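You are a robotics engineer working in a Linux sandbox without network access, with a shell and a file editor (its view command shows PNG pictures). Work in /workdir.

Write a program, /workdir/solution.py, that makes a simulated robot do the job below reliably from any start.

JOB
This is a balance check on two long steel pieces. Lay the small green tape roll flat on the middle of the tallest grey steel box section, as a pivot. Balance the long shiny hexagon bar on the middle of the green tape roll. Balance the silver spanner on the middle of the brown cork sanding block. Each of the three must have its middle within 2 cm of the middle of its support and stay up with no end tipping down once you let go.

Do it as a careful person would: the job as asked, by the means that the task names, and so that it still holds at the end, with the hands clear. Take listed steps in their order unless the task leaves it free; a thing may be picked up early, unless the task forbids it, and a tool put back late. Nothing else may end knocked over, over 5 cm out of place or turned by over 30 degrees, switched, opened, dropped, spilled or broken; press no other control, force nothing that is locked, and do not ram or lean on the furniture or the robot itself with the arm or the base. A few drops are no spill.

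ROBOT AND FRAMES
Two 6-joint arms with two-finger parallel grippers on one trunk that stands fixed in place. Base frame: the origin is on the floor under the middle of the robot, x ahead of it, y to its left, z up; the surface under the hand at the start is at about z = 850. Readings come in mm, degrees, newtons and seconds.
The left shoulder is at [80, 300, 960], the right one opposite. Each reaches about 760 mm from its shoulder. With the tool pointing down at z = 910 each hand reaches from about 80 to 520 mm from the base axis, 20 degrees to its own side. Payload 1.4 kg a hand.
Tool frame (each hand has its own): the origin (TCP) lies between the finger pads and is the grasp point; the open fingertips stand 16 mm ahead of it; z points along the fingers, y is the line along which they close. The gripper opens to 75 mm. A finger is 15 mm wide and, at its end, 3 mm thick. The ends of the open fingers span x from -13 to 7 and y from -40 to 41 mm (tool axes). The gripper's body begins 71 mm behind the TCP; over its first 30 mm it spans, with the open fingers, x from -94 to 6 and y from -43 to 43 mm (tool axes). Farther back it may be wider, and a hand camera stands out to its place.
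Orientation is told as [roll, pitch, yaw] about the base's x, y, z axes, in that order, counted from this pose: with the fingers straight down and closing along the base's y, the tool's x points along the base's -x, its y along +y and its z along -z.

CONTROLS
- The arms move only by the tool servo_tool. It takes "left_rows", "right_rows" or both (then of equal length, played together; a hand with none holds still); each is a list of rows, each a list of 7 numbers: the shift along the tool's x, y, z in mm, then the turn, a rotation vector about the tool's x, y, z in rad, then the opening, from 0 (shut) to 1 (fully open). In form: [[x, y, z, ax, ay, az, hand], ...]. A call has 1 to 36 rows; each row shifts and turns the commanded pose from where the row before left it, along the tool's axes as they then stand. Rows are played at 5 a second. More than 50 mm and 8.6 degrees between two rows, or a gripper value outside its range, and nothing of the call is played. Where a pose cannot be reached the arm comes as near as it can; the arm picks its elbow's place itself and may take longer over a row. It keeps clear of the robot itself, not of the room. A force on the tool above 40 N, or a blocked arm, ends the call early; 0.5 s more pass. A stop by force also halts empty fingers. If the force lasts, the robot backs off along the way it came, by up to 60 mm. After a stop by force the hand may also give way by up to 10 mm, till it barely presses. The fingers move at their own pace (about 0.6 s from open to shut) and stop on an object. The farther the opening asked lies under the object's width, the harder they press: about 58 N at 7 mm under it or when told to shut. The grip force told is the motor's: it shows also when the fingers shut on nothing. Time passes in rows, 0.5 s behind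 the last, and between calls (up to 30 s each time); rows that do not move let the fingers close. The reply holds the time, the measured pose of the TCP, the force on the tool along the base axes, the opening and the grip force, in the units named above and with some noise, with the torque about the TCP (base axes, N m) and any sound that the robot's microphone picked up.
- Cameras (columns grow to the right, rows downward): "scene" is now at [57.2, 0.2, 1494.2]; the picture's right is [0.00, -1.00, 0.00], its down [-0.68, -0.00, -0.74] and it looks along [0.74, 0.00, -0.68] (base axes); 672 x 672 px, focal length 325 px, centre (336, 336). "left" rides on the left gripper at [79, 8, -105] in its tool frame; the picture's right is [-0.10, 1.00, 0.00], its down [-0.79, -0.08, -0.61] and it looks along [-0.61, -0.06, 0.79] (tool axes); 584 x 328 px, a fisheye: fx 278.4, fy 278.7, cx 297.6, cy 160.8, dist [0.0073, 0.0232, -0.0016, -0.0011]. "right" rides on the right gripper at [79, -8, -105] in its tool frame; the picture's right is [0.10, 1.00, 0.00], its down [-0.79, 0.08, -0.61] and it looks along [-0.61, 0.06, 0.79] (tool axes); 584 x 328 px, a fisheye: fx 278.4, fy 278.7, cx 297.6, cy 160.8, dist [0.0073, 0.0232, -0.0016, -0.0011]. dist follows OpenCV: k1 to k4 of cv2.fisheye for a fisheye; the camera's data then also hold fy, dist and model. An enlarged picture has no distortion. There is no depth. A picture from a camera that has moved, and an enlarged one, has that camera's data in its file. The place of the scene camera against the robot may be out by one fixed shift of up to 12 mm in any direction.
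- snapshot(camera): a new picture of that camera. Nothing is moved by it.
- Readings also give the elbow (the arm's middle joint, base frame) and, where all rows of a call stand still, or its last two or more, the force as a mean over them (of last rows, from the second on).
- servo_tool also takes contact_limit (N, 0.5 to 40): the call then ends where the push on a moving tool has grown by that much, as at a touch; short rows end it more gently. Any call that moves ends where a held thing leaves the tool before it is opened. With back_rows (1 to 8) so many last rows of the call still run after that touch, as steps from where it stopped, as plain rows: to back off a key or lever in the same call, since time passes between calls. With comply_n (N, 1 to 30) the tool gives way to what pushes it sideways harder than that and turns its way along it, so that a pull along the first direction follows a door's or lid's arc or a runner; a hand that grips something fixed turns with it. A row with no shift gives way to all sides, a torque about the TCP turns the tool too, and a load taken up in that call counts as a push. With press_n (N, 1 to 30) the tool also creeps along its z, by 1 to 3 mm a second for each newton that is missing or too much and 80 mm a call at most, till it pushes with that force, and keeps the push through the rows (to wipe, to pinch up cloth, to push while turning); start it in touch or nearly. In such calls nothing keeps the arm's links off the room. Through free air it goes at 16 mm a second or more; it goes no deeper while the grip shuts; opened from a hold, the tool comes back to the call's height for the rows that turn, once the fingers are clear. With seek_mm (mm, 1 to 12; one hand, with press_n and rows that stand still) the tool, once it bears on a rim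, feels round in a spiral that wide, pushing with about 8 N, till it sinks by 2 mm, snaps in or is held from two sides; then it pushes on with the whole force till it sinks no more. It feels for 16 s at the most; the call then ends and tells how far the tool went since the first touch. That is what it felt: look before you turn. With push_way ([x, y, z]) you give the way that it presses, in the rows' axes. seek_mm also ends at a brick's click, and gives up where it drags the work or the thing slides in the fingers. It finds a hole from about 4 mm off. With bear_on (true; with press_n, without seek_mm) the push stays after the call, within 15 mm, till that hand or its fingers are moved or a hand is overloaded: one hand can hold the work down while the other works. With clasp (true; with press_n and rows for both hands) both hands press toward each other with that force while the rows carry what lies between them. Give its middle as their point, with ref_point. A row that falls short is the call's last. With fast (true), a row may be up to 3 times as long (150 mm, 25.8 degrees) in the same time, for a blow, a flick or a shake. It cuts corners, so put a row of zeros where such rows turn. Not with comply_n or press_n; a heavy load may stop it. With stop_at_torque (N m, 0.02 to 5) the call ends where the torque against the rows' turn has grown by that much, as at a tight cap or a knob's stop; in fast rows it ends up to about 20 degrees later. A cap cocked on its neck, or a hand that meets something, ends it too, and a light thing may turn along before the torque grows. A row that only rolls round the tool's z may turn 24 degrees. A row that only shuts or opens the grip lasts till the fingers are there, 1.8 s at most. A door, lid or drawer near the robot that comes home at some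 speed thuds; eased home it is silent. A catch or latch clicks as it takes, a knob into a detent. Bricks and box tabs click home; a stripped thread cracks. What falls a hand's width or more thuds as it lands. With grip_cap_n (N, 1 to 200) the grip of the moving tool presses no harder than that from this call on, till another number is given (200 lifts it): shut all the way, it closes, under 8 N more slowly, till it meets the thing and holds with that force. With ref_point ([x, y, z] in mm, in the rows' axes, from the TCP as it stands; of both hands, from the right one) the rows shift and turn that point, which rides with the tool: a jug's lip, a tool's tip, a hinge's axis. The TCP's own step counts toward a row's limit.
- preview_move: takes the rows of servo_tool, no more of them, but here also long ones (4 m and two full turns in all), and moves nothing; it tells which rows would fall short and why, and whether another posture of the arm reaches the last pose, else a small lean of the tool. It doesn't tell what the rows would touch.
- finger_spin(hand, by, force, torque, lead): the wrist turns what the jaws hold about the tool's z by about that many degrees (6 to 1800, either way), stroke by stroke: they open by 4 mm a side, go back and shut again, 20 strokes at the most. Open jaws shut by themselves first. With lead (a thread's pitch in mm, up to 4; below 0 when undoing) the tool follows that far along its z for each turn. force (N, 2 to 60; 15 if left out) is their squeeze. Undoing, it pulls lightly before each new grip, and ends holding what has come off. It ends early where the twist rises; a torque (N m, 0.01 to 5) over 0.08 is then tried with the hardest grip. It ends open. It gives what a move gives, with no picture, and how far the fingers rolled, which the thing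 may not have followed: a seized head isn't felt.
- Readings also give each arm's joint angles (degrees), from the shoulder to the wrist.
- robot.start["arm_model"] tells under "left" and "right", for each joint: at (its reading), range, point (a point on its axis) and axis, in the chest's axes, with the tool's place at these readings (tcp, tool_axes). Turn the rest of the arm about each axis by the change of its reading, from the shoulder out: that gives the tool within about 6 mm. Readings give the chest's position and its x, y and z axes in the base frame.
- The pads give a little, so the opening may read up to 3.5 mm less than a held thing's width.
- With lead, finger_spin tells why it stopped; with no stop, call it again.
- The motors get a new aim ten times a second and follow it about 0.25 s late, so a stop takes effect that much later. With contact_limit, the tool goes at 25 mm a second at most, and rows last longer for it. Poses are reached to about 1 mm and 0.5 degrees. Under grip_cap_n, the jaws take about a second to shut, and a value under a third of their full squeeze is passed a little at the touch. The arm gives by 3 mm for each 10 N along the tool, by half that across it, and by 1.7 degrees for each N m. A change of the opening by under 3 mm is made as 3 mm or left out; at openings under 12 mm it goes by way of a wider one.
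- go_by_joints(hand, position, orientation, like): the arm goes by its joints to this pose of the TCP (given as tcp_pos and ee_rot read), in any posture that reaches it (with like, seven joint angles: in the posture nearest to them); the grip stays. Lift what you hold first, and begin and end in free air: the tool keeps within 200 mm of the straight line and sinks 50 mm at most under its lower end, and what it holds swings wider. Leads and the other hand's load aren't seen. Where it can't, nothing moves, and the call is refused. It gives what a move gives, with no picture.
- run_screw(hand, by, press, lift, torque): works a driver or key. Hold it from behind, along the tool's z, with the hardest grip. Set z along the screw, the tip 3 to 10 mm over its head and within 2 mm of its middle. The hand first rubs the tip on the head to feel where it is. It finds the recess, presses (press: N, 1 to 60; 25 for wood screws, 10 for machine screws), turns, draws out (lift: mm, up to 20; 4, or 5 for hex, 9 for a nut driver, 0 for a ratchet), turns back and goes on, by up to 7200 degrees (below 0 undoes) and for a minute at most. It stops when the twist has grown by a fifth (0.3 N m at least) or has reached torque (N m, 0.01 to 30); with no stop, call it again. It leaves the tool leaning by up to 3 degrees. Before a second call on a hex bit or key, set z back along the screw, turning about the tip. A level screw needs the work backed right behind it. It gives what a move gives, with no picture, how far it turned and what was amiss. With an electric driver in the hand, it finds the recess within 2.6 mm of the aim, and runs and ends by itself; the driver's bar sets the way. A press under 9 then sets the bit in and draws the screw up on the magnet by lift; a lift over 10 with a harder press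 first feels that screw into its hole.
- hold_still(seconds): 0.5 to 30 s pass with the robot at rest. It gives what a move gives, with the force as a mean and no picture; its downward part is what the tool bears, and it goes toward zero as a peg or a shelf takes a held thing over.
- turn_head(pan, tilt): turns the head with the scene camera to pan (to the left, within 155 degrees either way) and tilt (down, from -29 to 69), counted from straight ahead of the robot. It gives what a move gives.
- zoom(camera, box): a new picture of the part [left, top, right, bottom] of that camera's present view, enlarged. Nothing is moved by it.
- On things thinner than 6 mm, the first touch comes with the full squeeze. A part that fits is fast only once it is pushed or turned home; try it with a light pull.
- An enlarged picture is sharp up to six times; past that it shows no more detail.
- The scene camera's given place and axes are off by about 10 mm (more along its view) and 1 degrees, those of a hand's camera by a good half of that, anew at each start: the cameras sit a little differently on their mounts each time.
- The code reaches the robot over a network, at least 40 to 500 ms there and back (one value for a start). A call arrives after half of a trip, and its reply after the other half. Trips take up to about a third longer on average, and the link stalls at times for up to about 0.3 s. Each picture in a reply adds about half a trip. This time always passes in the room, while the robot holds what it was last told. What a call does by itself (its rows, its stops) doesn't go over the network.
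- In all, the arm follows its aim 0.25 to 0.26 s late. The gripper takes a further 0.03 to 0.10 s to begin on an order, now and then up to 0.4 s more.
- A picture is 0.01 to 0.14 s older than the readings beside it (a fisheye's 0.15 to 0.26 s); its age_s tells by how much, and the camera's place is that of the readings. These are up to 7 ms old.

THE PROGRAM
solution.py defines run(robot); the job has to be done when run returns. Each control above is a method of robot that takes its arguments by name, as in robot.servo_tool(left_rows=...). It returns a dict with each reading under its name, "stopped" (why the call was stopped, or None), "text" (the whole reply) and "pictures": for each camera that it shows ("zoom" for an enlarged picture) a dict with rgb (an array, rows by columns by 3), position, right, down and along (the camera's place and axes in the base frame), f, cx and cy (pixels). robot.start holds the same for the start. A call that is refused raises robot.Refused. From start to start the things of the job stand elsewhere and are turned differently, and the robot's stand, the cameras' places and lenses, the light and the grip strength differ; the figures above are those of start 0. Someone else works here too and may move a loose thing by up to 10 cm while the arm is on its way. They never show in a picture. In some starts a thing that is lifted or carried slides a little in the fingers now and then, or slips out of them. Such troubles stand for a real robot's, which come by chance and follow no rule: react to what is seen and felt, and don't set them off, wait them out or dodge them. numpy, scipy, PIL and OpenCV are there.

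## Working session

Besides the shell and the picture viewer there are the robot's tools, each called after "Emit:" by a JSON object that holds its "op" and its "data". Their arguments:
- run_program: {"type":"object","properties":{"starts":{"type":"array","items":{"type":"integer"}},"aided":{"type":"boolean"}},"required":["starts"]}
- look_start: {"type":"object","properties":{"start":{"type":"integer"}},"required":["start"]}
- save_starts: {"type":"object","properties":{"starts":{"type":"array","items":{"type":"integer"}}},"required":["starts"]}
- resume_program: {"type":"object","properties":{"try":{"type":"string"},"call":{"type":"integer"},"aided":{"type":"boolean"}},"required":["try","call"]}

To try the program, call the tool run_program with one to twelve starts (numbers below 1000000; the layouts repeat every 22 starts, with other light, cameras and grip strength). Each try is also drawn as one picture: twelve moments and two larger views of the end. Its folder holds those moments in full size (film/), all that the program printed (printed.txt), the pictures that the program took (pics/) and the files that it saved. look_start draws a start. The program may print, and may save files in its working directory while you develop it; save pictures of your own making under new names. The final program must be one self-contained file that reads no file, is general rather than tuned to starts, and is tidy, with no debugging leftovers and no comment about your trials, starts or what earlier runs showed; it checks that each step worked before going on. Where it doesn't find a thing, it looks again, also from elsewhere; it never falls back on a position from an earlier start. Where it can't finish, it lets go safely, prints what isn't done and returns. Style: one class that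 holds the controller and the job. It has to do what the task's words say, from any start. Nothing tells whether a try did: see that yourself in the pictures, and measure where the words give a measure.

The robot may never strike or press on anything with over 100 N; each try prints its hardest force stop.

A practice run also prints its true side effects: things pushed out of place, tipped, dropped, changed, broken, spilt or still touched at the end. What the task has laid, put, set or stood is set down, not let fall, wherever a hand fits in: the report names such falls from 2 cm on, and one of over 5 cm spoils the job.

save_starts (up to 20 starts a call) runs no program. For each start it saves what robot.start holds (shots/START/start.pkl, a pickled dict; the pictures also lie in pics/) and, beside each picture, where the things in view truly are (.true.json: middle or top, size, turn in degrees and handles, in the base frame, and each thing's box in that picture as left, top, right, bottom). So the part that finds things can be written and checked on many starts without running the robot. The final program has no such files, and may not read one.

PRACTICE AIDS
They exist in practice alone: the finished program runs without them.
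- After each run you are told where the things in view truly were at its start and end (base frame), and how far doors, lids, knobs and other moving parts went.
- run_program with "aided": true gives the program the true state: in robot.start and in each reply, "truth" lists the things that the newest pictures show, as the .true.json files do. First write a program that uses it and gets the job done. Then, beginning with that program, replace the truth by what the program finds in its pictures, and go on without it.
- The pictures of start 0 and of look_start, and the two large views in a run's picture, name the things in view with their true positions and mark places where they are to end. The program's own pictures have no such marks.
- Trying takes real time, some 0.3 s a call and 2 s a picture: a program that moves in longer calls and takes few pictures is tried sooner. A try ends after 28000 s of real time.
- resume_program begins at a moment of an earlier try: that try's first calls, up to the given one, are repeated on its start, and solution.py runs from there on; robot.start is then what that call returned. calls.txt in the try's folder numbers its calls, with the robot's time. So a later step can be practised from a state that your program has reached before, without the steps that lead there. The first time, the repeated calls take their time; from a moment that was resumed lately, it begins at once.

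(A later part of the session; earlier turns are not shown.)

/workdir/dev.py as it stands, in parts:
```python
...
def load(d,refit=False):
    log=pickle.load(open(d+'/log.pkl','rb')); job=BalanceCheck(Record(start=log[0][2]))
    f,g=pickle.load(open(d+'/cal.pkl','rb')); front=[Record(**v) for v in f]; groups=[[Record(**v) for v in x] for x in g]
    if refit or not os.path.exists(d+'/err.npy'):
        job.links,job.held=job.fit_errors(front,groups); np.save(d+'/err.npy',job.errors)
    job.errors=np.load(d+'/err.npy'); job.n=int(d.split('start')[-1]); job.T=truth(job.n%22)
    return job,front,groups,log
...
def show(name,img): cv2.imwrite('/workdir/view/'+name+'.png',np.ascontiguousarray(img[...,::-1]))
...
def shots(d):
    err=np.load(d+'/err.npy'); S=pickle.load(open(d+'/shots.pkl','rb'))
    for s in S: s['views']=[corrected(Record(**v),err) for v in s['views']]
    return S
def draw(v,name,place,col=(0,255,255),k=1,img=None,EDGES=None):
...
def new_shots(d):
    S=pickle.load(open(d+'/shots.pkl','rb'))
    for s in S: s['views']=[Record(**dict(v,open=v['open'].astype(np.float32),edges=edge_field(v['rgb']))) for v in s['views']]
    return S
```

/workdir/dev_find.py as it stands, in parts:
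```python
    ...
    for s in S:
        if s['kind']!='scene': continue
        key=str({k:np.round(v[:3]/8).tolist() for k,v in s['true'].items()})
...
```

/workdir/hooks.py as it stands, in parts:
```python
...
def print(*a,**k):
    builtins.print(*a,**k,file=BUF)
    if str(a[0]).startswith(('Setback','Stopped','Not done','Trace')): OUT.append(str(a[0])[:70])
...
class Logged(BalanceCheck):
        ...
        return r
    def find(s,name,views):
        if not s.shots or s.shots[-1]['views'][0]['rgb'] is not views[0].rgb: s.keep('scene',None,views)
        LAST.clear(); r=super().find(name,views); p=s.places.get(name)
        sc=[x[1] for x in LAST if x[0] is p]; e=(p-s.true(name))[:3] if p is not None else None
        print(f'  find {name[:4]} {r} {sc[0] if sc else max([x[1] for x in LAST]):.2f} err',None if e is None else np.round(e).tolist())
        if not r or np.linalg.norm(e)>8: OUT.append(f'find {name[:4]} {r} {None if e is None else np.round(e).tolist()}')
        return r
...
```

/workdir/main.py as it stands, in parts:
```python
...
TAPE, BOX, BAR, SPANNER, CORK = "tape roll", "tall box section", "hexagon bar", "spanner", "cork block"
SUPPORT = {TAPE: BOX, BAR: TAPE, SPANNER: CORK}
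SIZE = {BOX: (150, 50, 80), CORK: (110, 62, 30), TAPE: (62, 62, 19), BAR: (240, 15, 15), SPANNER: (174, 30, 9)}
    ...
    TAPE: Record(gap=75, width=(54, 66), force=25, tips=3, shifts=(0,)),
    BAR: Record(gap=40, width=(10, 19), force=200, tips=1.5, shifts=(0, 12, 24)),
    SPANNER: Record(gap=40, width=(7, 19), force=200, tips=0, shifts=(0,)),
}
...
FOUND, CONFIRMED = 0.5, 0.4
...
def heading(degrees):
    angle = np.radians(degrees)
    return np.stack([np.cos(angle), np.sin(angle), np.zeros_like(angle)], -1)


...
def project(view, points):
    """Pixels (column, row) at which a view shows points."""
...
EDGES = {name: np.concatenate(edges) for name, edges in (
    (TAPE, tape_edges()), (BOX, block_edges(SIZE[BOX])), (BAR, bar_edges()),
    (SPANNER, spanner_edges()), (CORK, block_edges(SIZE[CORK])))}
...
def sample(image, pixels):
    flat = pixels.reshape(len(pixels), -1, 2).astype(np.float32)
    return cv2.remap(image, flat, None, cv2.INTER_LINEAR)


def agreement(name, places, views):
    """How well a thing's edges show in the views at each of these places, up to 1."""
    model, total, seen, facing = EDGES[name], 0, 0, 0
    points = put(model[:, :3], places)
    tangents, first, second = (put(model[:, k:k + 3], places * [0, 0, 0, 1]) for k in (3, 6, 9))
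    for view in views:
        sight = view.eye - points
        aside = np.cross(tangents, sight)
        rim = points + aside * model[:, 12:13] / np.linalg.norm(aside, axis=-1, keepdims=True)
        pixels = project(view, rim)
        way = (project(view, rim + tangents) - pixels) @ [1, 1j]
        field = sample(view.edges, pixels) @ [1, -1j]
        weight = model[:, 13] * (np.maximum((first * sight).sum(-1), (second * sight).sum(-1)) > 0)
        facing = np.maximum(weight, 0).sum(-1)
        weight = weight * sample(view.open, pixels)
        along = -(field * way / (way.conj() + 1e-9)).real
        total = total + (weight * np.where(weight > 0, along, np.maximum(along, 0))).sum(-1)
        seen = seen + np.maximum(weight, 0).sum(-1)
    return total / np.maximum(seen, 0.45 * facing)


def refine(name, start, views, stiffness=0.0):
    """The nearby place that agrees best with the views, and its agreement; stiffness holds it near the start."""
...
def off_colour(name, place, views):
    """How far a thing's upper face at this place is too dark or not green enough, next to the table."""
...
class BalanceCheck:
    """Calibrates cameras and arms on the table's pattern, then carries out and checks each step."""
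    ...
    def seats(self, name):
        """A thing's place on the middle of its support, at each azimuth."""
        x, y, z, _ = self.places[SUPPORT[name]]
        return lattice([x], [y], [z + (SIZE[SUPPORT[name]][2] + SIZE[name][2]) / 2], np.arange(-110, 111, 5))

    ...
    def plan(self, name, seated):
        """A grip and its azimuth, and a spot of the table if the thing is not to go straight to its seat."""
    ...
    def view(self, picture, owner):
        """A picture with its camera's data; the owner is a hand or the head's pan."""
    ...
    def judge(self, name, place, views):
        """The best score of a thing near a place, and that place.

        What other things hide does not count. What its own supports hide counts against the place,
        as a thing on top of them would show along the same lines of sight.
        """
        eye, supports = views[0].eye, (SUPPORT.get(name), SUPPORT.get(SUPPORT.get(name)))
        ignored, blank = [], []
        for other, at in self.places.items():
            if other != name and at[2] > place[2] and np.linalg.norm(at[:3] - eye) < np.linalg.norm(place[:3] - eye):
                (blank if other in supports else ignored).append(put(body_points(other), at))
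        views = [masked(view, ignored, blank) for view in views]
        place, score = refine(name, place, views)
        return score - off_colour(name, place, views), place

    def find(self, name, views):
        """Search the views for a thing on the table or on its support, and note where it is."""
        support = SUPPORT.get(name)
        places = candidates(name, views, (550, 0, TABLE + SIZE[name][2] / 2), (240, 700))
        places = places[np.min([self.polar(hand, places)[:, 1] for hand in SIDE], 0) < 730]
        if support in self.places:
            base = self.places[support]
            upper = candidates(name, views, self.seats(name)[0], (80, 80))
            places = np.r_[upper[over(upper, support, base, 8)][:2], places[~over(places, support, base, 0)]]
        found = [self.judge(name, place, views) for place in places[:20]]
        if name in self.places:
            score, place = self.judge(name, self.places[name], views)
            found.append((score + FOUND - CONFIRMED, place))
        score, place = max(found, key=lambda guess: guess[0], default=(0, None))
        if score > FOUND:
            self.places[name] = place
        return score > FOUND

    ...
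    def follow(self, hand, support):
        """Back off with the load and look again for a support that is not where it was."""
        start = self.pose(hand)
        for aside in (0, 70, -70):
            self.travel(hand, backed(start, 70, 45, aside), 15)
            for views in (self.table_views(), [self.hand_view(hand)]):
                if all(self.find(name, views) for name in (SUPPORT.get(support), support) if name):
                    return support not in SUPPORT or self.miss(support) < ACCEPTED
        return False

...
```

```bash
cd /workdir && python - <<'EOF'
s=open('main.py').read()
def rep(a,b):
    global s
    assert s.count(a)==1,(s.count(a),a)
    s=s.replace(a,b)
rep('''def agreement(name, places, views):
    """How well a thing's edges show in the views at each of these places, up to 1."""
    model, total, seen, facing = EDGES[name], 0, 0, 0
''','''def agreement(name, places, views, share=0.45):
    """How well a thing's edges show at each of these places, up to 1; less unless this share of them is in sight."""
    model, total, seen, facing, shown = EDGES[name], 0, 1e-9, 0, 0
''')
rep('''        facing = np.maximum(weight, 0).sum(-1)
        weight = weight * sample(view.open, pixels)
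''','''        facing = np.maximum(facing, weight)
        weight = weight * sample(view.open, pixels)
        shown = np.maximum(shown, weight)
''')
rep('''    return total / np.maximum(seen, 0.45 * facing)
''','''    return total / seen * np.minimum(1, shown.sum(-1) / facing.sum(-1) / share)
''')
rep('''        place, score = refine(name, place, views)
        return score - off_colour(name, place, views), place
''','''        place, _ = refine(name, place, views)
        return agreement(name, place[None], views, share=0.65)[0] - off_colour(name, place, views), place
''')
rep('''    def find(self, name, views):
        """Search the views for a thing on the table or on its support, and note where it is."""
''','''    def find(self, name, views, trust=FOUND - CONFIRMED):
        """Search the views for a thing on the table or on its support; its last known place counts more by trust."""
''')
rep("found.append((score + FOUND - CONFIRMED, place))","found.append((score + trust, place))")
rep("if all(self.find(name, views) for name in","if all(self.find(name, views, trust=0) for name in")
rep("tips=1.5, shifts=(0, 12, 24))","tips=1.5, shifts=(0, 12, 24, 48))")
rep("tips=0, shifts=(0,))","tips=0, shifts=(0, 12, 24, 42))")
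open('main.py','w').write(s)
h=open('hooks.py').read()
h=h.replace("def find(s,name,views):","def find(s,name,views,**k):").replace("r=super().find(name,views)","r=super().find(name,views,**k)")
open('hooks.py','w').write(h)
EOF
sed -i "s/if s\['kind'\]!='scene': continue/if s['kind']!='scene' or len(s['views'])<3: continue/" dev_find.py
(OMP_NUM_THREADS=1 python dev_find.py 016 > f1.txt 2>&1 &) ; OMP_NUM_THREADS=1 timeout 560 python dev_find.py 017 > f2.txt 2>&1; cat f2.txt | cut -c10-; sleep 5; cat f1.txt | cut -c10-
```

```text
240 75 tall 0.85/0.45 e3 | cork 0.80/0.34 e2 | tape 0.93/0.06 e3 | hexa 0.76/0.57 e1 | span 0.74/0.34 e1
240 115 tall 0.52/0.36 e2 | cork 0.79/0.33 e2 | tape 0.00/0.16 enan! | hexa 0.76/0.58 e1 | span 0.74/0.42 e1
240 143 tall 0.85/0.37 e3 | cork 0.79/0.35 e2 | tape 0.93/0.07 e3 | hexa 0.75/0.56 e1 | span 0.74/0.35 e1
240 265 tall 0.73/0.34 e3 | cork 0.78/0.34 e2 | tape 0.92/0.02 e3 | hexa 0.00/0.40 enan! | span 0.74/0.55 e1
240 298 tall 0.84/0.36 e3 | cork 0.79/0.25 e2 | tape 0.71/0.07 e4 | hexa 0.79/0.43 e2 | span 0.74/0.39 e1
240 410 tall 0.83/0.36 e3 | cork 0.78/0.34 e2 | tape 0.68/0.07 e4 | hexa 0.79/0.43 e2 | span 0.00/0.43 enan!
240 439 tall 0.83/0.35 e3 | cork 0.76/0.26 e2 | tape 0.68/0.07 e4 | hexa 0.79/0.43 e2 | span 0.56/0.36 e3
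241 75 tall 0.85/0.47 e2 | cork 0.80/0.44 e2 | tape 0.93/0.09 e1 | hexa 0.80/0.39 e2 | span 0.75/0.43 e2
241 120 tall 0.86/0.46 e1 | cork 0.80/0.45 e2 | tape 0.00/0.13 enan! | hexa 0.82/0.40 e2 | span 0.75/0.37 e2
241 147 tall 0.82/0.52 e3 | cork 0.80/0.45 e2 | tape 0.93/0.32 e2 | hexa 0.80/0.39 e2 | span 0.75/0.36 e2
241 222 tall 0.83/0.52 e3 | cork 0.80/0.45 e2 | tape 0.92/0.32 e2 | hexa 0.85/0.54 e2 | span 0.75/0.52 e2
241 271 tall 0.00/0.38 enan! | cork 0.80/0.45 e2 | tape 0.00/0.63 e119! | hexa 0.00/0.39 enan! | span 0.75/0.44 e2
241 278 tall 0.00/0.24 enan! | cork 0.80/0.45 e2 | tape 0.00/-0.15 enan! | hexa 0.00/0.39 enan! | span 0.75/0.58 e1
241 284 tall 0.70/0.34 e3 | cork 0.80/0.45 e2 | tape 0.92/0.32 e3 | hexa 0.00/0.40 enan! | span 0.76/0.50 e2
241 310 tall 0.80/0.42 e3 | cork 0.80/0.44 e2 | tape 0.68/0.17 e3 | hexa 0.73/0.39 e3 | span 0.75/0.45 e2
241 422 tall 0.80/0.48 e3 | cork 0.63/0.37 e1 | tape 0.68/0.25 e3 | hexa 0.73/0.37 e3 | span 0.00/0.45 enan!
241 451 tall 0.81/0.49 e3 | cork 0.81/0.54 e2 | tape 0.68/0.25 e3 | hexa 0.73/0.38 e3 | span 0.59/0.45 e1
243 75 tall 0.79/0.49 e3 | cork 0.84/0.26 e1 | tape 0.92/0.08 e1 | hexa 0.84/0.38 e2 | span 0.70/0.43 e2
243 116 tall 0.79/0.46 e3 | cork 0.84/0.35 e1 | tape 0.00/0.08 enan! | hexa 0.84/0.42 e2 | span 0.71/0.49 e2
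243 142 tall 0.82/0.32 e4 | cork 0.84/0.32 e1 | tape 0.92/0.09 e3 | hexa 0.84/0.56 e2 | span 0.71/0.44 e2
243 211 tall 0.82/0.32 e4 | cork 0.84/0.32 e1 | tape 0.93/0.08 e2 | hexa 0.84/0.55 e2 | span 0.71/0.49 e2
243 255 tall 0.75/0.30 e4 | cork 0.84/0.30 e1 | tape 0.92/-0.06 e2 | hexa 0.00/0.46 enan! | span 0.73/0.51 e1
243 284 tall 0.84/0.34 e4 | cork 0.84/0.22 e1 | tape 0.71/0.07 e3 | hexa 0.73/0.38 e3 | span 0.70/0.38 e2
243 395 tall 0.85/0.34 e4 | cork 0.00/0.30 enan! | tape 0.69/0.09 e3 | hexa 0.72/0.35 e3 | span 0.00/0.27 enan!
243 428 tall 0.85/0.34 e4 | cork 0.81/0.32 e1 | tape 0.68/0.09 e3 | hexa 0.73/0.25 e3 | span 0.70/0.42 e2
245 75 tall 0.77/0.42 e2 | cork 0.82/0.51 e1 | tape 0.95/0.08 e1 | hexa 0.67/0.41 e1 | span 0.79/0.41 e2
245 119 tall 0.00/0.35 enan! | cork 0.82/0.53 e1 | tape 0.00/0.51 e124! | hexa 0.67/0.64 e1 | span 0.78/0.43 e1
245 144 tall 0.75/0.46 e3 | cork 0.82/0.52 e1 | tape 0.93/0.09 e4 | hexa 0.67/0.41 e1 | span 0.78/0.42 e2
245 208 tall 0.75/0.37 e1 | cork 0.82/0.52 e1 | tape 0.74/0.15 e3 | hexa 0.77/0.41 e2 | span 0.78/0.41 e2
245 325 tall 0.75/0.34 e2 | cork 0.00/0.22 enan! | tape 0.72/0.13 e3 | hexa 0.78/0.41 e3 | span 0.00/0.42 enan!
245 354 tall 0.75/0.36 e1 | cork 0.83/0.49 e0 | tape 0.72/0.13 e3 | hexa 0.77/0.37 e2 | span 0.72/0.40 e2
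245 404 tall 0.75/0.36 e2 | cork 0.81/0.43 e1 | tape 0.72/0.13 e3 | hexa 0.77/0.38 e2 | span 0.70/0.42 e2
248 75 tall 0.80/0.41 e2 | cork 0.84/0.59 e1 | tape 0.95/0.06 e2 | hexa 0.84/0.55 e2 | span 0.74/0.43 e1
248 121 tall 0.00/0.42 enan! | cork 0.85/0.58 e1 | tape 0.00/0.27 enan! | hexa 0.85/0.56 e2 | span 0.74/0.42 e1
248 148 tall 0.83/0.41 e3 | cork 0.84/0.59 e1 | tape 0.94/0.06 e3 | hexa 0.84/0.55 e2 | span 0.74/0.43 e1
248 211 tall 0.83/0.40 e2 | cork 0.84/0.58 e1 | tape 0.94/0.05 e3 | hexa 0.79/0.56 e1 | span 0.73/0.52 e1
248 261 tall 0.63/0.39 e2 | cork 0.85/0.58 e1 | tape 0.93/0.00 e3 | hexa 0.00/0.38 enan! | span 0.73/0.43 e1
248 288 tall 0.85/0.34 e2 | cork 0.84/0.58 e1 | tape 0.69/0.06 e3 | hexa 0.76/0.39 e2 | span 0.73/0.34 e1
248 407 tall 0.84/0.34 e2 | cork 0.75/0.53 e1 | tape 0.71/0.07 e3 | hexa 0.76/0.41 e2 | span 0.00/0.38 enan!
248 436 tall 0.84/0.34 e2 | cork 0.81/0.62 e1 | tape 0.71/0.07 e3 | hexa 0.76/0.38 e2 | span 0.71/0.34 e3
250 75 tall 0.76/0.38 e1 | cork 0.77/0.44 e1 | tape 0.95/0.07 e3 | hexa 0.85/0.44 e3 | span 0.69/0.43 e1
250 117 tall 0.67/0.38 e1 | cork 0.77/0.44 e1 | tape 0.00/0.29 enan! | hexa 0.85/0.52 e3 | span 0.70/0.43 e1
250 142 tall 0.77/0.38 e1 | cork 0.78/0.44 e1 | tape 0.94/0.23 e3 | hexa 0.85/0.52 e3 | span 0.69/0.45 e1
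250 207 tall 0.77/0.38 e1 | cork 0.77/0.44 e1 | tape 0.93/0.21 e3 | hexa 0.83/0.50 e2 | span 0.69/0.52 e1
250 255 tall 0.64/0.38 e2 | cork 0.78/0.45 e1 | tape 0.93/0.20 e3 | hexa 0.00/0.44 enan! | span 0.70/0.51 e1
250 285 tall 0.76/0.38 e5 | cork 0.77/0.44 e1 | tape 0.72/0.17 e3 | hexa 0.70/0.42 e3 | span 0.69/0.38 e1
250 360 tall 0.77/0.37 e4 | cork 0.77/0.45 e1 | tape 0.74/0.24 e3 | hexa 0.69/0.42 e3 | span 0.68/0.40 e0
220 75 tall 0.68/0.57 e2 | cork 0.77/0.45 e2 | tape 0.94/-0.05 e2 | hexa 0.87/0.51 e2 | span 0.69/0.47 e1
220 124 tall 0.72/0.58 e2 | cork 0.77/0.38 e2 | tape 0.92/0.12 e2 | hexa 0.87/0.38 e2 | span 0.70/0.47 e0
220 184 tall 0.71/0.50 e2 | cork 0.77/0.03 e2 | tape 0.67/0.21 e2 | hexa 0.81/0.44 e3 | span 0.70/0.45 e1
220 242 tall 0.70/0.50 e2 | cork 0.74/0.31 e2 | tape 0.58/0.06 e1 | hexa 0.81/0.44 e3 | span 0.63/0.44 e2
221 75 tall 0.81/0.49 e4 | cork 0.82/0.41 e0 | tape 0.91/0.05 e2 | hexa 0.83/0.45 e2 | span 0.70/0.42 e1
221 88 tall 0.81/0.49 e4 | cork 0.82/0.41 e0 | tape 0.93/0.04 e3 | hexa 0.83/0.45 e2 | span 0.70/0.42 e1
221 135 tall 0.85/0.32 e4 | cork 0.82/0.41 e0 | tape 0.92/0.10 e4 | hexa 0.83/0.56 e2 | span 0.70/0.43 e2
221 186 tall 0.87/0.33 e4 | cork 0.82/0.14 e0 | tape 0.71/0.12 e3 | hexa 0.74/0.36 e4 | span 0.70/0.35 e2
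221 276 tall 0.87/0.34 e5 | cork 0.78/0.49 e1 | tape 0.67/0.15 e3 | hexa 0.74/0.26 e4 | span 0.68/0.31 e2
223 75 tall 0.77/0.39 e1 | cork 0.83/0.50 e3 | tape 0.94/0.09 e1 | hexa 0.72/0.42 e1 | span 0.75/0.47 e3
223 90 tall 0.78/0.35 e1 | cork 0.83/0.50 e2 | tape 0.95/0.10 e1 | hexa 0.72/0.43 e1 | span 0.76/0.46 e3
223 138 tall 0.75/0.45 e2 | cork 0.82/0.49 e2 | tape 0.93/0.08 e3 | hexa 0.72/0.43 e1 | span 0.76/0.47 e3
223 208 tall 0.78/0.36 e1 | cork 0.82/0.49 e2 | tape 0.73/0.13 e4 | hexa 0.70/0.42 e1 | span 0.76/0.40 e3
223 262 tall 0.77/0.35 e2 | cork 0.81/0.24 e3 | tape 0.73/0.13 e3 | hexa 0.70/0.34 e2 | span 0.66/0.40 e2
223 311 tall 0.76/0.36 e1 | cork 0.83/0.23 e3 | tape 0.75/0.14 e3 | hexa 0.72/0.33 e2 | span 0.66/0.38 e2
224 75 tall 0.78/0.35 e1 | cork 0.79/0.39 e1 | tape 0.94/0.08 e2 | hexa 0.83/0.57 e3 | span 0.72/0.44 e1
224 127 tall 0.77/0.35 e4 | cork 0.79/0.39 e1 | tape 0.92/0.24 e3 | hexa 0.83/0.45 e3 | span 0.71/0.44 e1
224 179 tall 0.76/0.35 e1 | cork 0.79/0.39 e1 | tape 0.71/0.15 e3 | hexa 0.71/0.40 e3 | span 0.72/0.44 e1
224 236 tall 0.77/0.37 e1 | cork 0.76/0.33 e1 | tape 0.70/0.14 e3 | hexa 0.71/0.40 e3 | span 0.58/0.36 e2
226 75 tall 0.80/0.42 e3 | cork 0.83/0.55 e2 | tape 0.94/0.09 e3 | hexa 0.82/0.53 e2 | span 0.70/0.41 e2
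226 132 tall 0.83/0.40 e3 | cork 0.83/0.56 e2 | tape 0.93/0.09 e4 | hexa 0.82/0.53 e2 | span 0.70/0.40 e1
226 186 tall 0.84/0.35 e3 | cork 0.83/0.55 e2 | tape 0.67/0.11 e4 | hexa 0.76/0.40 e3 | span 0.71/0.34 e1
226 242 tall 0.84/0.34 e3 | cork 0.80/0.58 e2 | tape 0.66/0.11 e4 | hexa 0.76/0.39 e3 | span 0.72/0.34 e2
227 75 tall 0.76/0.38 e2 | cork 0.81/0.53 e2 | tape 0.94/-0.25 e2 | hexa 0.83/0.44 e1 | span 0.77/0.44 e1
227 123 tall 0.79/0.42 e3 | cork 0.81/0.52 e1 | tape 0.93/0.15 e2 | hexa 0.83/0.44 e1 | span 0.77/0.45 e1
227 154 tall 0.78/0.42 e3 | cork 0.81/0.53 e2 | tape 0.93/0.13 e2 | hexa 0.80/0.59 e1 | span 0.77/0.50 e1
227 203 tall 0.82/0.55 e4 | cork 0.81/0.53 e1 | tape 0.72/0.12 e2 | hexa 0.72/0.44 e3 | span 0.77/0.23 e1
227 257 tall 0.82/0.54 e3 | cork 0.87/0.50 e1 | tape 0.71/0.17 e2 | hexa 0.72/0.35 e3 | span 0.63/0.38 e2
229 75 tall 0.80/0.41 e2 | cork 0.83/0.61 e0 | tape 0.94/0.07 e4 | hexa 0.79/0.50 e2 | span 0.75/0.41 e1
229 132 tall 0.77/0.40 e1 | cork 0.84/0.61 e0 | tape 0.93/0.27 e3 | hexa 0.79/0.53 e2 | span 0.75/0.40 e1
229 189 tall 0.76/0.34 e1 | cork 0.83/0.61 e0 | tape 0.72/0.19 e3 | hexa 0.70/0.40 e3 | span 0.75/0.38 e1
229 249 tall 0.77/0.35 e2 | cork 0.79/0.54 e1 | tape 0.69/0.27 e3 | hexa 0.71/0.34 e3 | span 0.65/0.45 e2
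230 75 tall 0.83/0.48 e2 | cork 0.77/0.39 e1 | tape 0.95/0.01 e1 | hexa 0.73/0.48 e1 | span 0.68/0.42 e0
230 124 tall 0.80/0.45 e2 | cork 0.78/0.39 e1 | tape 0.94/0.31 e2 | hexa 0.74/0.49 e1 | span 0.68/0.42 e1
230 176 tall 0.79/0.18 e2 | cork 0.78/0.38 e1 | tape 0.68/0.09 e2 | hexa 0.73/0.45 e3 | span 0.68/0.42 e0
230 235 tall 0.79/0.23 e2 | cork 0.74/0.36 e1 | tape 0.72/0.12 e2 | hexa 0.74/0.43 e3 | span 0.77/0.39 e3
232 75 tall 0.84/0.48 e1 | cork 0.78/0.23 e1 | tape 0.92/0.08 e3 | hexa 0.81/0.53 e2 | span 0.82/0.47 e1
232 90 tall 0.83/0.48 e1 | cork 0.79/0.18 e1 | tape 0.93/0.08 e2 | hexa 0.81/0.54 e2 | span 0.82/0.47 e1
232 141 tall 0.82/0.43 e1 | cork 0.79/0.24 e1 | tape 0.93/0.28 e4 | hexa 0.81/0.53 e2 | span 0.82/0.47 e1
232 172 tall 0.81/0.40 e1 | cork 0.79/0.30 e1 | tape 0.93/0.28 e4 | hexa 0.79/0.47 e2 | span 0.82/0.53 e1
232 231 tall 0.82/0.42 e1 | cork 0.79/0.23 e1 | tape 0.71/0.13 e4 | hexa 0.67/0.40 e3 | span 0.82/0.47 e1
232 288 tall 0.82/0.44 e1 | cork 0.76/0.20 e1 | tape 0.66/0.15 e4 | hexa 0.67/0.33 e3 | span 0.62/0.30 e2
236 75 tall 0.69/0.50 e1 | cork 0.76/0.48 e2 | tape 0.94/0.07 e2 | hexa 0.77/0.36 e2 | span 0.75/0.43 e1
236 125 tall 0.67/0.51 e2 | cork 0.76/0.48 e2 | tape 0.93/0.33 e3 | hexa 0.77/0.39 e2 | span 0.75/0.44 e1
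236 178 tall 0.64/0.50 e5 | cork 0.77/0.48 e1 | tape 0.67/0.13 e3 | hexa 0.75/0.39 e2 | span 0.75/0.43 e1
236 233 tall 0.64/0.50 e5 | cork 0.80/0.62 e1 | tape 0.63/0.20 e2 | hexa 0.76/0.31 e2 | span 0.58/0.43 e3
```

```bash
cd /workdir && python - <<'EOF'
s=open('main.py').read()
def rep(a,b):
    global s
    assert s.count(a)==1,(s.count(a),a)
    s=s.replace(a,b)
rep("share=0.65","share=0.55")
rep('''    def find(self, name, views, trust=FOUND - CONFIRMED):
        """Search the views for a thing on the table or on its support; its last known place counts more by trust."""
''','''    def find(self, name, views, moved=False):
        """Search the views for a thing on the table or on its support, and note where it is.

        Its last known place is favoured, unless it is thought to have been moved: then it is sought near there.
        """
''')
rep('''        found = [self.judge(name, place, views) for place in places[:20]]
''','''        if moved:
            places = places[np.linalg.norm((places - self.places[name])[:, :2], axis=1) < 150]
        found = [self.judge(name, place, views) for place in places[:20]]
''')
rep("found.append((score + trust, place))","found.append((score if moved else score + FOUND - CONFIRMED, place))")
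rep("self.find(name, views, trust=0)","self.find(name, views, moved=True)")
open('main.py','w').write(s)
EOF
cat > dev_reach.py <<'EOF'
from dev import *
import sys
for d in sorted(glob.glob('runs/016*')+glob.glob('runs/017*')):
    log=pickle.load(open(d+'/log.pkl','rb')); S=pickle.load(open(d+'/shots.pkl','rb')); job=BalanceCheck(Record(start=log[0][2]))
    job.errors=np.load(d+'/err.npy'); job.clutter=np.load(d+'/clutter.npy')
    job.places={k:v.copy() for k,v in [s for s in S if s['kind']=='hand'][0]['places'].items()}
    out=[]; t=time.process_time()
    for n in SUPPORT:
        try:
            g,az,spot=job.plan(n,True); out.append(f"{n[:4]} {g.hand[0]} t{g.tilt} s{g.shift} {'via' if spot is not None else ''}")
        except RuntimeError: out.append(n[:4]+' none')
        job.places[n]=job.seats(n)[0]*[1,1,1,0]
    print(d[-3:],int(d[-3:])%22,out,round(time.process_time()-t,1))
EOF
OMP_NUM_THREADS=1 python dev_reach.py
```

```text
220 0 ['tape r t33 s0 ', 'hexa r t39 s24 ', 'span l t33 s0 '] 1.0
221 1 ['tape r t21 s0 ', 'hexa r t30 s0 ', 'span l t24 s0 '] 1.5
223 3 ['tape r t30 s0 ', 'hexa r t39 s0 ', 'span r t30 s0 '] 1.0
224 4 ['tape r t21 s0 ', 'hexa r t24 s0 ', 'span l t27 s0 '] 1.2
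226 6 ['tape r t30 s0 ', 'hexa r t33 s0 ', 'span l t21 s0 '] 1.9
227 7 ['tape r t24 s0 ', 'hexa r t27 s0 ', 'span l t27 s0 '] 1.4
229 9 ['tape r t30 s0 ', 'hexa r t33 s0 ', 'span l t30 s12 '] 2.6
230 10 ['tape r t45 s0 ', 'hexa r t39 s24 ', 'span l t36 s0 '] 1.0
232 12 ['tape r t36 s0 ', 'hexa r t36 s12 ', 'span l t21 s0 '] 1.4
236 16 ['tape r t45 s0 ', 'hexa r t45 s24 ', 'span l t21 s0 '] 1.3
240 20 ['tape r t21 s0 ', 'hexa r t39 s12 ', 'span l t21 s0 '] 2.2
241 21 ['tape r t30 s0 ', 'hexa r t30 s0 ', 'span l t21 s0 '] 1.3
243 1 ['tape r t21 s0 ', 'hexa r t30 s0 ', 'span l t24 s0 '] 1.3
245 3 ['tape r t30 s0 ', 'hexa r t39 s0 ', 'span r t30 s0 '] 1.0
248 6 ['tape r t30 s0 ', 'hexa r t33 s0 ', 'span l t21 s0 '] 1.7
250 8 ['tape r t21 s0 ', 'hexa r t30 s0 ', 'span l t39 s0 '] 1.3
```

```bash
cd /workdir && cat main.py hooks.py scen_b.py > solution.py && python -c "import solution" && awk 'length>120' main.py
```

```text
(no output)
```

Emit:
{"op": "run_program", "data": {"starts": [241,245,250,252,258,256], "aided": true}}

```text
start 241: the program ran to its end; ended at 545 s after 450 calls; force stops 0; side effects: none; picture: runs/018_start241/film.png
truly, at the start (base frame, mm): insulating tape middle [433.0, -177.0, 859.0], turned -75.0 degrees; tall box section middle [579.0, -200.0, 890.0], turned 65.0 degrees; spanner middle [464.0, 192.0, 854.0], turned 0.0 degrees; sanding block middle [529.0, 325.0, 865.0], turned -141.0 degrees; hexagon bar middle [493.0, -6.0, 858.0], turned 0.0 degrees; square tube middle [700.0, -310.0, 870.0], turned -90.0 degrees; black tube clamp pad middle [746.0, 250.0, 951.0], slid to 0.0 (shut -10.0, open 48.0); black tube clamp head middle [744.0, 250.0, 995.0], turned to 0.0 degrees (shut -170.0, open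 170.0); yellow arm clamp pad middle [749.0, -150.0, 912.0], slid to 0.0 (shut -20.0, open 48.0); black tube clamp screw middle [739.0, 250.0, 1127.0], turned to 0.0 degrees (shut -900.0, open 4320.0); locking bolt head middle [800.0, -450.0, 882.0], turned to 0.0 degrees (shut 0.0, open 360.0); yellow arm clamp screw middle [743.0, -150.0, 1097.0], turned to 0.0 degrees (shut -1800.0, open 4320.0)
truly, at the end (base frame, mm): insulating tape middle [587.0, -196.0, 939.0], turned -86.0 degrees; tall box section middle [579.0, -200.0, 890.0], turned 65.0 degrees; spanner middle [530.0, 326.0, 882.0], turned 5.0 degrees; sanding block middle [529.0, 325.0, 865.0], turned -141.0 degrees; hexagon bar middle [589.0, -195.0, 956.0], turned 10.0 degrees
truly, parts that move: black tube clamp pad slides from -10 (shut) to 48 (open) mm: 0 at the start, 0 to 0 on the way, 0 at the end; black tube clamp head turns from -170 (shut) to 170 (open) degrees: 0 at the start, 0 to 0 on the way, 0 at the end; yellow arm clamp pad slides from -20 (shut) to 48 (open) mm: 0 at the start, 0 to 0 on the way, 0 at the end; black tube clamp screw turns from -900 (shut) to 4320 (open) degrees: 0 at the start, 0 to 0 on the way, 0 at the end; locking bolt head turns from 0 (shut) to 360 (open) degrees: 0 at the start, 0 to 0 on the way, 0 at the end; yellow arm clamp screw turns from -1800 (shut) to 4320 (open) degrees: 0 at the start, 0 to 0.1 on the way, 0.1 at the end; black tube clamp arm slides from -106 (shut) to 64 (open) mm: 0 at the start, 0 to 0 on the way, 0 at the end; yellow arm clamp arm slides from -88 (shut) to 64 (open) mm: -0 at the start, -3.2 to -0 on the way, -3.2 at the end
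['seat alarm tape', 'follow tall True', 'Setback: the hexagon bar is not held at its middle.', 'seat alarm hexa', 'follow tape True', 'Setback: the spanner is not held at its middle.', 'seat alarm span', 'follow cork True'] 8 [13.6, 1.6, 1.5]

start 245: the program ran to its end; ended at 539 s after 329 calls; force stops 0; side effects: none; picture: runs/018_start245/film.png
truly, at the start (base frame, mm): insulating tape middle [447.0, -294.0, 859.0], turned 134.0 degrees; tall box section middle [598.0, -425.0, 890.0], turned 132.0 degrees; spanner middle [469.0, -71.0, 854.0], turned 0.0 degrees; sanding block middle [426.0, 137.0, 865.0], turned 10.0 degrees; hexagon bar middle [676.0, -156.0, 858.0], turned 0.0 degrees; square tube middle [700.0, -310.0, 870.0], turned -90.0 degrees; black tube clamp pad middle [746.0, 250.0, 951.0], slid to 0.0 (shut -10.0, open 48.0); black tube clamp head middle [744.0, 250.0, 995.0], turned to 0.0 degrees (shut -170.0, open 170.0); yellow arm clamp pad middle [749.0, -150.0, 912.0], slid to 0.0 (shut -20.0, open 48.0); black tube clamp screw middle [739.0, 250.0, 1127.0], turned to 0.0 degrees (shut -900.0, open 4320.0); locking bolt head middle [800.0, -450.0, 882.0], turned to 0.0 degrees (shut 0.0, open 360.0); yellow arm clamp screw middle [743.0, -150.0, 1097.0], turned to 0.0 degrees (shut -1800.0, open 4320.0)
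truly, at the end (base frame, mm): insulating tape middle [596.0, -425.0, 939.0], turned 128.0 degrees; tall box section middle [598.0, -425.0, 890.0], turned 132.0 degrees; spanner middle [428.0, 141.0, 882.0], turned 51.0 degrees; sanding block middle [426.0, 137.0, 865.0], turned 10.0 degrees; hexagon bar middle [608.0, -425.0, 956.0], turned -14.0 degrees
truly, parts that move: black tube clamp pad slides from -10 (shut) to 48 (open) mm: 0 at the start, 0 to 0 on the way, 0 at the end; black tube clamp head turns from -170 (shut) to 170 (open) degrees: 0 at the start, 0 to 0 on the way, 0 at the end; yellow arm clamp pad slides from -20 (shut) to 48 (open) mm: 0 at the start, 0 to 0 on the way, 0 at the end; black tube clamp screw turns from -900 (shut) to 4320 (open) degrees: 0 at the start, 0 to 0 on the way, 0 at the end; locking bolt head turns from 0 (shut) to 360 (open) degrees: 0 at the start, 0 to 0 on the way, 0 at the end; yellow arm clamp screw turns from -1800 (shut) to 4320 (open) degrees: 0 at the start, 0 to 0 on the way, 0 at the end; black tube clamp arm slides from -106 (shut) to 64 (open) mm: 0 at the start, 0 to 0 on the way, 0 at the end; yellow arm clamp arm slides from -88 (shut) to 64 (open) mm: -0 at the start, -0 to -0 on the way, -0 at the end
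['Setback: the tape roll left the fingers.', 'Setback: the tape roll is no longer where it was.', 'seat alarm tape', 'find tall False [-41.0, 41.0, 0.0]', 'follow tall True', 'Setback: the hexagon bar is no longer where it was.', 'Setback: the spanner left the fingers.'] 7 [2.3, 11.7, 3.3]

start 250: the program ran to its end; ended at 642 s after 443 calls; force stops 0; side effects: none; picture: runs/018_start250/film.png
truly, at the start (base frame, mm): insulating tape middle [488.0, -188.0, 859.0], turned 24.0 degrees; tall box section middle [540.0, -370.0, 890.0], turned 11.0 degrees; spanner middle [650.0, 135.0, 854.0], turned 0.0 degrees; sanding block middle [612.0, 331.0, 865.0], turned 52.0 degrees; hexagon bar middle [547.0, -21.0, 858.0], turned 0.0 degrees; black tube clamp pad middle [746.0, 300.0, 951.0], slid to 0.0 (shut -10.0, open 48.0); black tube clamp head middle [744.0, 300.0, 995.0], turned to 0.0 degrees (shut -170.0, open 170.0); square tube middle [700.0, -260.0, 870.0], turned -90.0 degrees; black tube clamp screw middle [739.0, 300.0, 1127.0], turned to 0.0 degrees (shut -900.0, open 4320.0)
truly, at the end (base frame, mm): insulating tape middle [485.0, -363.0, 939.0], turned 1.0 degrees; tall box section middle [484.0, -367.0, 890.0], turned 11.0 degrees; spanner middle [620.0, 330.0, 882.0], turned 5.0 degrees; sanding block middle [614.0, 331.0, 865.0], turned 52.0 degrees; hexagon bar middle [488.0, -362.0, 956.0], turned -10.0 degrees
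truly, parts that move: black tube clamp pad slides from -10 (shut) to 48 (open) mm: 0 at the start, 0 to 0 on the way, 0 at the end; black tube clamp head turns from -170 (shut) to 170 (open) degrees: 0 at the start, 0 to 0 on the way, 0 at the end; black tube clamp screw turns from -900 (shut) to 4320 (open) degrees: 0 at the start, 0 to 0 on the way, 0 at the end; black tube clamp arm slides from -106 (shut) to 64 (open) mm: 0 at the start, 0 to 0 on the way, 0 at the end; yellow arm clamp screw turns from -1800 (shut) to 4320 (open) degrees: 0 at the start, 0 to 0 on the way, 0 at the end; yellow arm clamp pad slides from -20 (shut) to 48 (open) mm: 0 at the start, 0 to 0 on the way, 0 at the end; yellow arm clamp arm slides from -88 (shut) to 64 (open) mm: -0 at the start, -0 to -0 on the way, -0 at the end; locking bolt head turns from 0 (shut) to 360 (open) degrees: 0 at the start, 0 to 0 on the way, 0 at the end
['seat alarm tape', 'follow tall True', 'Setback: the hexagon bar is not held at its middle.', 'seat alarm hexa', 'follow tape True', 'Setback: the spanner is not held at its middle.', 'seat alarm span', 'follow cork True'] 8 [3.7, 2.9, 3.8]

start 252: the program ran to its end; ended at 552 s after 431 calls; force stops 0; side effects: none; picture: runs/018_start252/film.png
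truly, at the start (base frame, mm): insulating tape middle [583.0, -153.0, 859.0], turned -8.0 degrees; tall box section middle [624.0, -345.0, 890.0], turned -83.0 degrees; spanner middle [631.0, 136.0, 854.0], turned 0.0 degrees; sanding block middle [469.0, 308.0, 865.0], turned 87.0 degrees; hexagon bar middle [532.0, -84.0, 858.0], turned 0.0 degrees; square tube middle [750.0, -410.0, 870.0], turned -90.0 degrees; yellow arm clamp pad middle [799.0, -250.0, 912.0], slid to 0.0 (shut -20.0, open 48.0); black tube clamp pad middle [796.0, 150.0, 951.0], slid to 0.0 (shut -10.0, open 48.0); black tube clamp head middle [794.0, 150.0, 995.0], turned to 0.0 degrees (shut -170.0, open 170.0)
truly, at the end (base frame, mm): insulating tape middle [623.0, -343.0, 939.0], turned -12.0 degrees; tall box section middle [624.0, -345.0, 890.0], turned -83.0 degrees; spanner middle [469.0, 301.0, 882.0], turned 1.0 degrees; sanding block middle [469.0, 300.0, 865.0], turned 88.0 degrees; hexagon bar middle [629.0, -345.0, 956.0], turned -6.0 degrees
truly, parts that move: yellow arm clamp pad slides from -20 (shut) to 48 (open) mm: 0 at the start, 0 to 0 on the way, 0 at the end; black tube clamp pad slides from -10 (shut) to 48 (open) mm: 0 at the start, 0 to 0 on the way, 0 at the end; black tube clamp head turns from -170 (shut) to 170 (open) degrees: 0 at the start, 0 to 0 on the way, 0 at the end; black tube clamp screw turns from -900 (shut) to 4320 (open) degrees: 0 at the start, 0 to 0 on the way, 0 at the end; yellow arm clamp screw turns from -1800 (shut) to 4320 (open) degrees: 0 at the start, 0 to 0 on the way, 0 at the end; yellow arm clamp arm slides from -88 (shut) to 64 (open) mm: -0 at the start, -0 to -0 on the way, -0 at the end; locking bolt head turns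 from 0 (shut) to 360 (open) degrees: 0 at the start, 0 to 0 on the way, 0 at the end; black tube clamp arm slides from -106 (shut) to 64 (open) mm: 0 at the start, 0 to 0 on the way, 0 at the end
['Setback: the tape roll is no longer where it was.', 'seat alarm tape', 'follow tall True', 'Setback: the hexagon bar left the fingers.', 'Setback: the hexagon bar left the fingers.', 'Setback: the spanner is not held at its middle.', 'Setback: the spanner left the fingers.', 'seat alarm span', 'follow cork True'] 9 [3.2, 6.5, 2.8]

start 258: the program ran to its end; ended at 531 s after 443 calls; force stops 0; side effects: none; picture: runs/018_start258/film.png
truly, at the start (base frame, mm): insulating tape middle [452.0, -154.0, 859.0], turned -8.0 degrees; tall box section middle [668.0, -135.0, 890.0], turned 76.0 degrees; spanner middle [398.0, 219.0, 854.0], turned 0.0 degrees; sanding block middle [480.0, 328.0, 865.0], turned -160.0 degrees; hexagon bar middle [512.0, -17.0, 858.0], turned 0.0 degrees; square tube middle [650.0, -360.0, 870.0], turned -90.0 degrees; yellow arm clamp pad middle [699.0, -200.0, 912.0], slid to 0.0 (shut -20.0, open 48.0); black tube clamp pad middle [696.0, 200.0, 951.0], slid to 0.0 (shut -10.0, open 48.0); black tube clamp head middle [694.0, 200.0, 995.0], turned to 0.0 degrees (shut -170.0, open 170.0); yellow arm clamp screw middle [693.0, -200.0, 1097.0], turned to 0.0 degrees (shut -1800.0, open 4320.0); black tube clamp screw middle [689.0, 200.0, 1127.0], turned to 0.0 degrees (shut -900.0, open 4320.0); yellow arm clamp arm middle [774.0, -200.0, 969.0], slid to -0.0 (shut -88.0, open 64.0); scale stop middle [750.0, 500.0, 862.0], turned -90.0 degrees; locking bolt head middle [750.0, -500.0, 882.0], turned to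 0.0 degrees (shut 0.0, open 360.0); angle stop middle [763.0, -500.0, 937.0], turned 0.0 degrees
truly, at the end (base frame, mm): insulating tape middle [670.0, -138.0, 939.0], turned -54.0 degrees; tall box section middle [668.0, -135.0, 890.0], turned 76.0 degrees; spanner middle [480.0, 328.0, 882.0], turned 5.0 degrees; sanding block middle [480.0, 328.0, 865.0], turned -160.0 degrees; hexagon bar middle [681.0, -136.0, 956.0], turned 10.0 degrees
truly, parts that move: yellow arm clamp pad slides from -20 (shut) to 48 (open) mm: 0 at the start, 0 to 0 on the way, 0 at the end; black tube clamp pad slides from -10 (shut) to 48 (open) mm: 0 at the start, 0 to 0 on the way, 0 at the end; black tube clamp head turns from -170 (shut) to 170 (open) degrees: 0 at the start, 0 to 0 on the way, 0 at the end; yellow arm clamp screw turns from -1800 (shut) to 4320 (open) degrees: 0 at the start, 0 to 0 on the way, 0 at the end; black tube clamp screw turns from -900 (shut) to 4320 (open) degrees: 0 at the start, 0 to 0 on the way, 0 at the end; yellow arm clamp arm slides from -88 (shut) to 64 (open) mm: -0 at the start, -0.6 to -0 on the way, -0.6 at the end; locking bolt head turns from 0 (shut) to 360 (open) degrees: 0 at the start, 0 to 0 on the way, 0 at the end; black tube clamp arm slides from -106 (shut) to 64 (open) mm: 0 at the start, 0 to 0 on the way, 0 at the end
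['seat alarm tape', 'follow tall True', 'Setback: the hexagon bar is not held at its middle.', 'seat alarm hexa', 'find tall False [-58.0, -12.0, 0.0]', 'find tall False [-58.0, -12.0, 0.0]', 'find tall False [-58.0, -12.0, 0.0]', 'follow tape True', 'Setback: the spanner is not held at its middle.', 'seat alarm span', 'follow cork True'] 11 [6.7, 9.6, 2.0]

start 256: the program ran to its end; ended at 657 s after 482 calls; force stops 0; side effects: none; picture: runs/018_start256/film.png
truly, at the start (base frame, mm): insulating tape middle [343.0, -289.0, 859.0], turned 0.0 degrees; tall box section middle [509.0, -457.0, 890.0], turned -116.0 degrees; spanner middle [481.0, -69.0, 854.0], turned 0.0 degrees; sanding block middle [576.0, 134.0, 865.0], turned 137.0 degrees; hexagon bar middle [563.0, -211.0, 858.0], turned 0.0 degrees; square tube middle [600.0, -360.0, 870.0], turned -90.0 degrees; black tube clamp pad middle [646.0, 200.0, 951.0], slid to 0.0 (shut -10.0, open 48.0); yellow arm clamp pad middle [649.0, -200.0, 912.0], slid to 0.0 (shut -20.0, open 48.0); black tube clamp head middle [644.0, 200.0, 995.0], turned to 0.0 degrees (shut -170.0, open 170.0); yellow arm clamp screw middle [643.0, -200.0, 1097.0], turned to 0.0 degrees (shut -1800.0, open 4320.0); yellow arm clamp arm middle [724.0, -200.0, 969.0], slid to -0.0 (shut -88.0, open 64.0); black tube clamp screw middle [639.0, 200.0, 1127.0], turned to 0.0 degrees (shut -900.0, open 4320.0); scale stop middle [700.0, 500.0, 862.0], turned -90.0 degrees; locking bolt head middle [700.0, -500.0, 882.0], turned to 0.0 degrees (shut 0.0, open 360.0); angle stop middle [713.0, -500.0, 937.0], turned 0.0 degrees; black tube clamp arm middle [773.0, 200.0, 1000.0], slid to 0.0 (shut -106.0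, open 64.0)
truly, at the end (base frame, mm): insulating tape middle [510.0, -457.0, 939.0], turned -3.0 degrees; tall box section middle [509.0, -457.0, 890.0], turned -116.0 degrees; spanner middle [578.0, 130.0, 882.0], turned -1.0 degrees; sanding block middle [576.0, 134.0, 865.0], turned 137.0 degrees; hexagon bar middle [514.0, -458.0, 956.0], turned -17.0 degrees
truly, parts that move: black tube clamp pad slides from -10 (shut) to 48 (open) mm: 0 at the start, 0 to 0 on the way, 0 at the end; yellow arm clamp pad slides from -20 (shut) to 48 (open) mm: 0 at the start, 0 to 0 on the way, 0 at the end; black tube clamp head turns from -170 (shut) to 170 (open) degrees: 0 at the start, 0 to 0 on the way, 0 at the end; yellow arm clamp screw turns from -1800 (shut) to 4320 (open) degrees: 0 at the start, 0 to 0.1 on the way, 0.1 at the end; yellow arm clamp arm slides from -88 (shut) to 64 (open) mm: -0 at the start, -1.6 to -0 on the way, -1.6 at the end; black tube clamp screw turns from -900 (shut) to 4320 (open) degrees: 0 at the start, 0 to 0 on the way, 0 at the end; locking bolt head turns from 0 (shut) to 360 (open) degrees: 0 at the start, 0 to 0 on the way, 0 at the end; black tube clamp arm slides from -106 (shut) to 64 (open) mm: 0 at the start, 0 to 0 on the way, 0 at the end
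['find hexa True [-11.0, -2.0, -0.0]', 'Setback: the tape roll is no longer where it was.', 'find hexa True [-11.0, -2.0, -0.0]', 'seat alarm tape', 'follow tall True', 'find hexa True [-11.0, -2.0, -0.0]', 'Setback: the hexagon bar is no longer where it was.', 'find hexa True [-11.0, -2.0, -0.0]', 'Setback: the hexagon bar is not held at its middle.', 'seat alarm hexa', 'follow tape True', 'Setback: the spanner is not held at its middle.', 'seat alarm span', 'follow cork True'] 14 [2.8, 5.2, 4.6]
```

```bash
cd /workdir && cat > dev_g.py <<'EOF'
from dev import *
d='runs/018_start256'
S=new_shots(d); s=[x for x in S if x['kind']=='scene'][0]
log=pickle.load(open(d+'/log.pkl','rb')); job=BalanceCheck(Record(start=log[0][2])); V=s['views']
for n in SIZE: job.find(n,V)
g=job.places[BAR]; t=s['true'][BAR]; print(g,t)
k=np.arange(-30,31,2); print(np.round(agreement(BAR,g+np.outer(k,np.r_[heading(g[3]),0]),V),2))
ims=[]
for v in V:
    c=project(v,g[:3]).astype(int)
    if not (0<c[0]<672): continue
    img=draw(v,BAR,g,k=3); raw=cv2.resize(v.rgb,None,fx=3,fy=3,interpolation=cv2.INTER_CUBIC)
    sl=(slice(max(0,c[1]*3-350),max(0,c[1]*3-350)+750),slice(max(0,c[0]*3-190),max(0,c[0]*3-190)+380))
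    ims+= [raw[sl],img[sl]]
show('a',np.hstack([cv2.resize(i,(330,650)) for i in ims]))
EOF
OMP_NUM_THREADS=1 python dev_g.py; grep -n "hexa" runs/018_start256/out.txt | cut -c1-120 | head -30
```

```text
[ 553.48868538 -197.11429703  857.5           1.08333333] [ 564.80115283 -195.22565383  858.            1.43353536]
[0.38 0.38 0.39 0.41 0.41 0.42 0.46 0.48 0.48 0.48 0.53 0.54 0.55 0.59
 0.61 0.63 0.62 0.61 0.59 0.58 0.61 0.61 0.57 0.49 0.46 0.46 0.46 0.44
 0.4  0.4  0.41]
5:  find hexa True 0.63 err [-11.0, -2.0, -0.0]
14:  find hexa True 0.64 err [-11.0, -2.0, -0.0]
34:  find hexa True 0.64 err [-11.0, -2.0, -0.0]
36:hexagon bar right tilt 27 shift 0 az 1 spot None call 159
37:   confirm hexa False 0.58 shift [0. 0.] err [-11.3  -1.9] call 164
38:Setback: the hexagon bar is no longer where it was.
42:  find hexa True 0.63 err [-11.0, -2.0, -0.0]
44:hexagon bar right tilt 27 shift 0 az 1 spot None call 171
45:   confirm hexa True 0.60 shift [ 0.8 -0.6] err [-10.5  -2.5] call 176
46:FORCED grasp off hexagon bar
47:   confirm hexa True 0.50 shift [-0.5 -0. ] err [-71.  -4.] call 179
50:   inhand hexa [72.  1. -7.] 5 13.5
52:   seat check hexa [0.86, 0.17] load err [-62.3  15.9] sup err [ 1.6 -1.5]
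53:Setback: the hexagon bar is not held at its middle.
58:  find hexa True 0.58 err [-1.0, -1.0, 0.0]
60:hexagon bar right tilt 30 shift 0 az 1 spot None call 238
61:   confirm hexa True 0.63 shift [ 1.1 -1.8] err [ 0.3 -2.7] call 243
62:   confirm hexa True 0.52 shift [ 0.3 -0. ] err [ 0.6 -2.7] call 246
65:   inhand hexa [ 0.4 -0.1 -1. ] 29 15.0
68:   seat check hexa [-0.1] load err [ 0.3 -0.9] sup err [-55.2  15.3]
73:   inhand hexa [ 1.3 -0.5 -1.7] 30 15.0
75:   seat check hexa [0.84, 0.72] load err [0.2 0.2] sup err [ 2.4 -0.6]
79:  find hexa True 0.72 err [3.0, -2.0, 0.0]
95:  find hexa True 0.71 err [3.0, -2.0, 0.0]
115:  find hexa True 0.72 err [3.0, -2.0, 0.0]
118:The hexagon bar lies on the tape roll, 5 mm from its middle.
```

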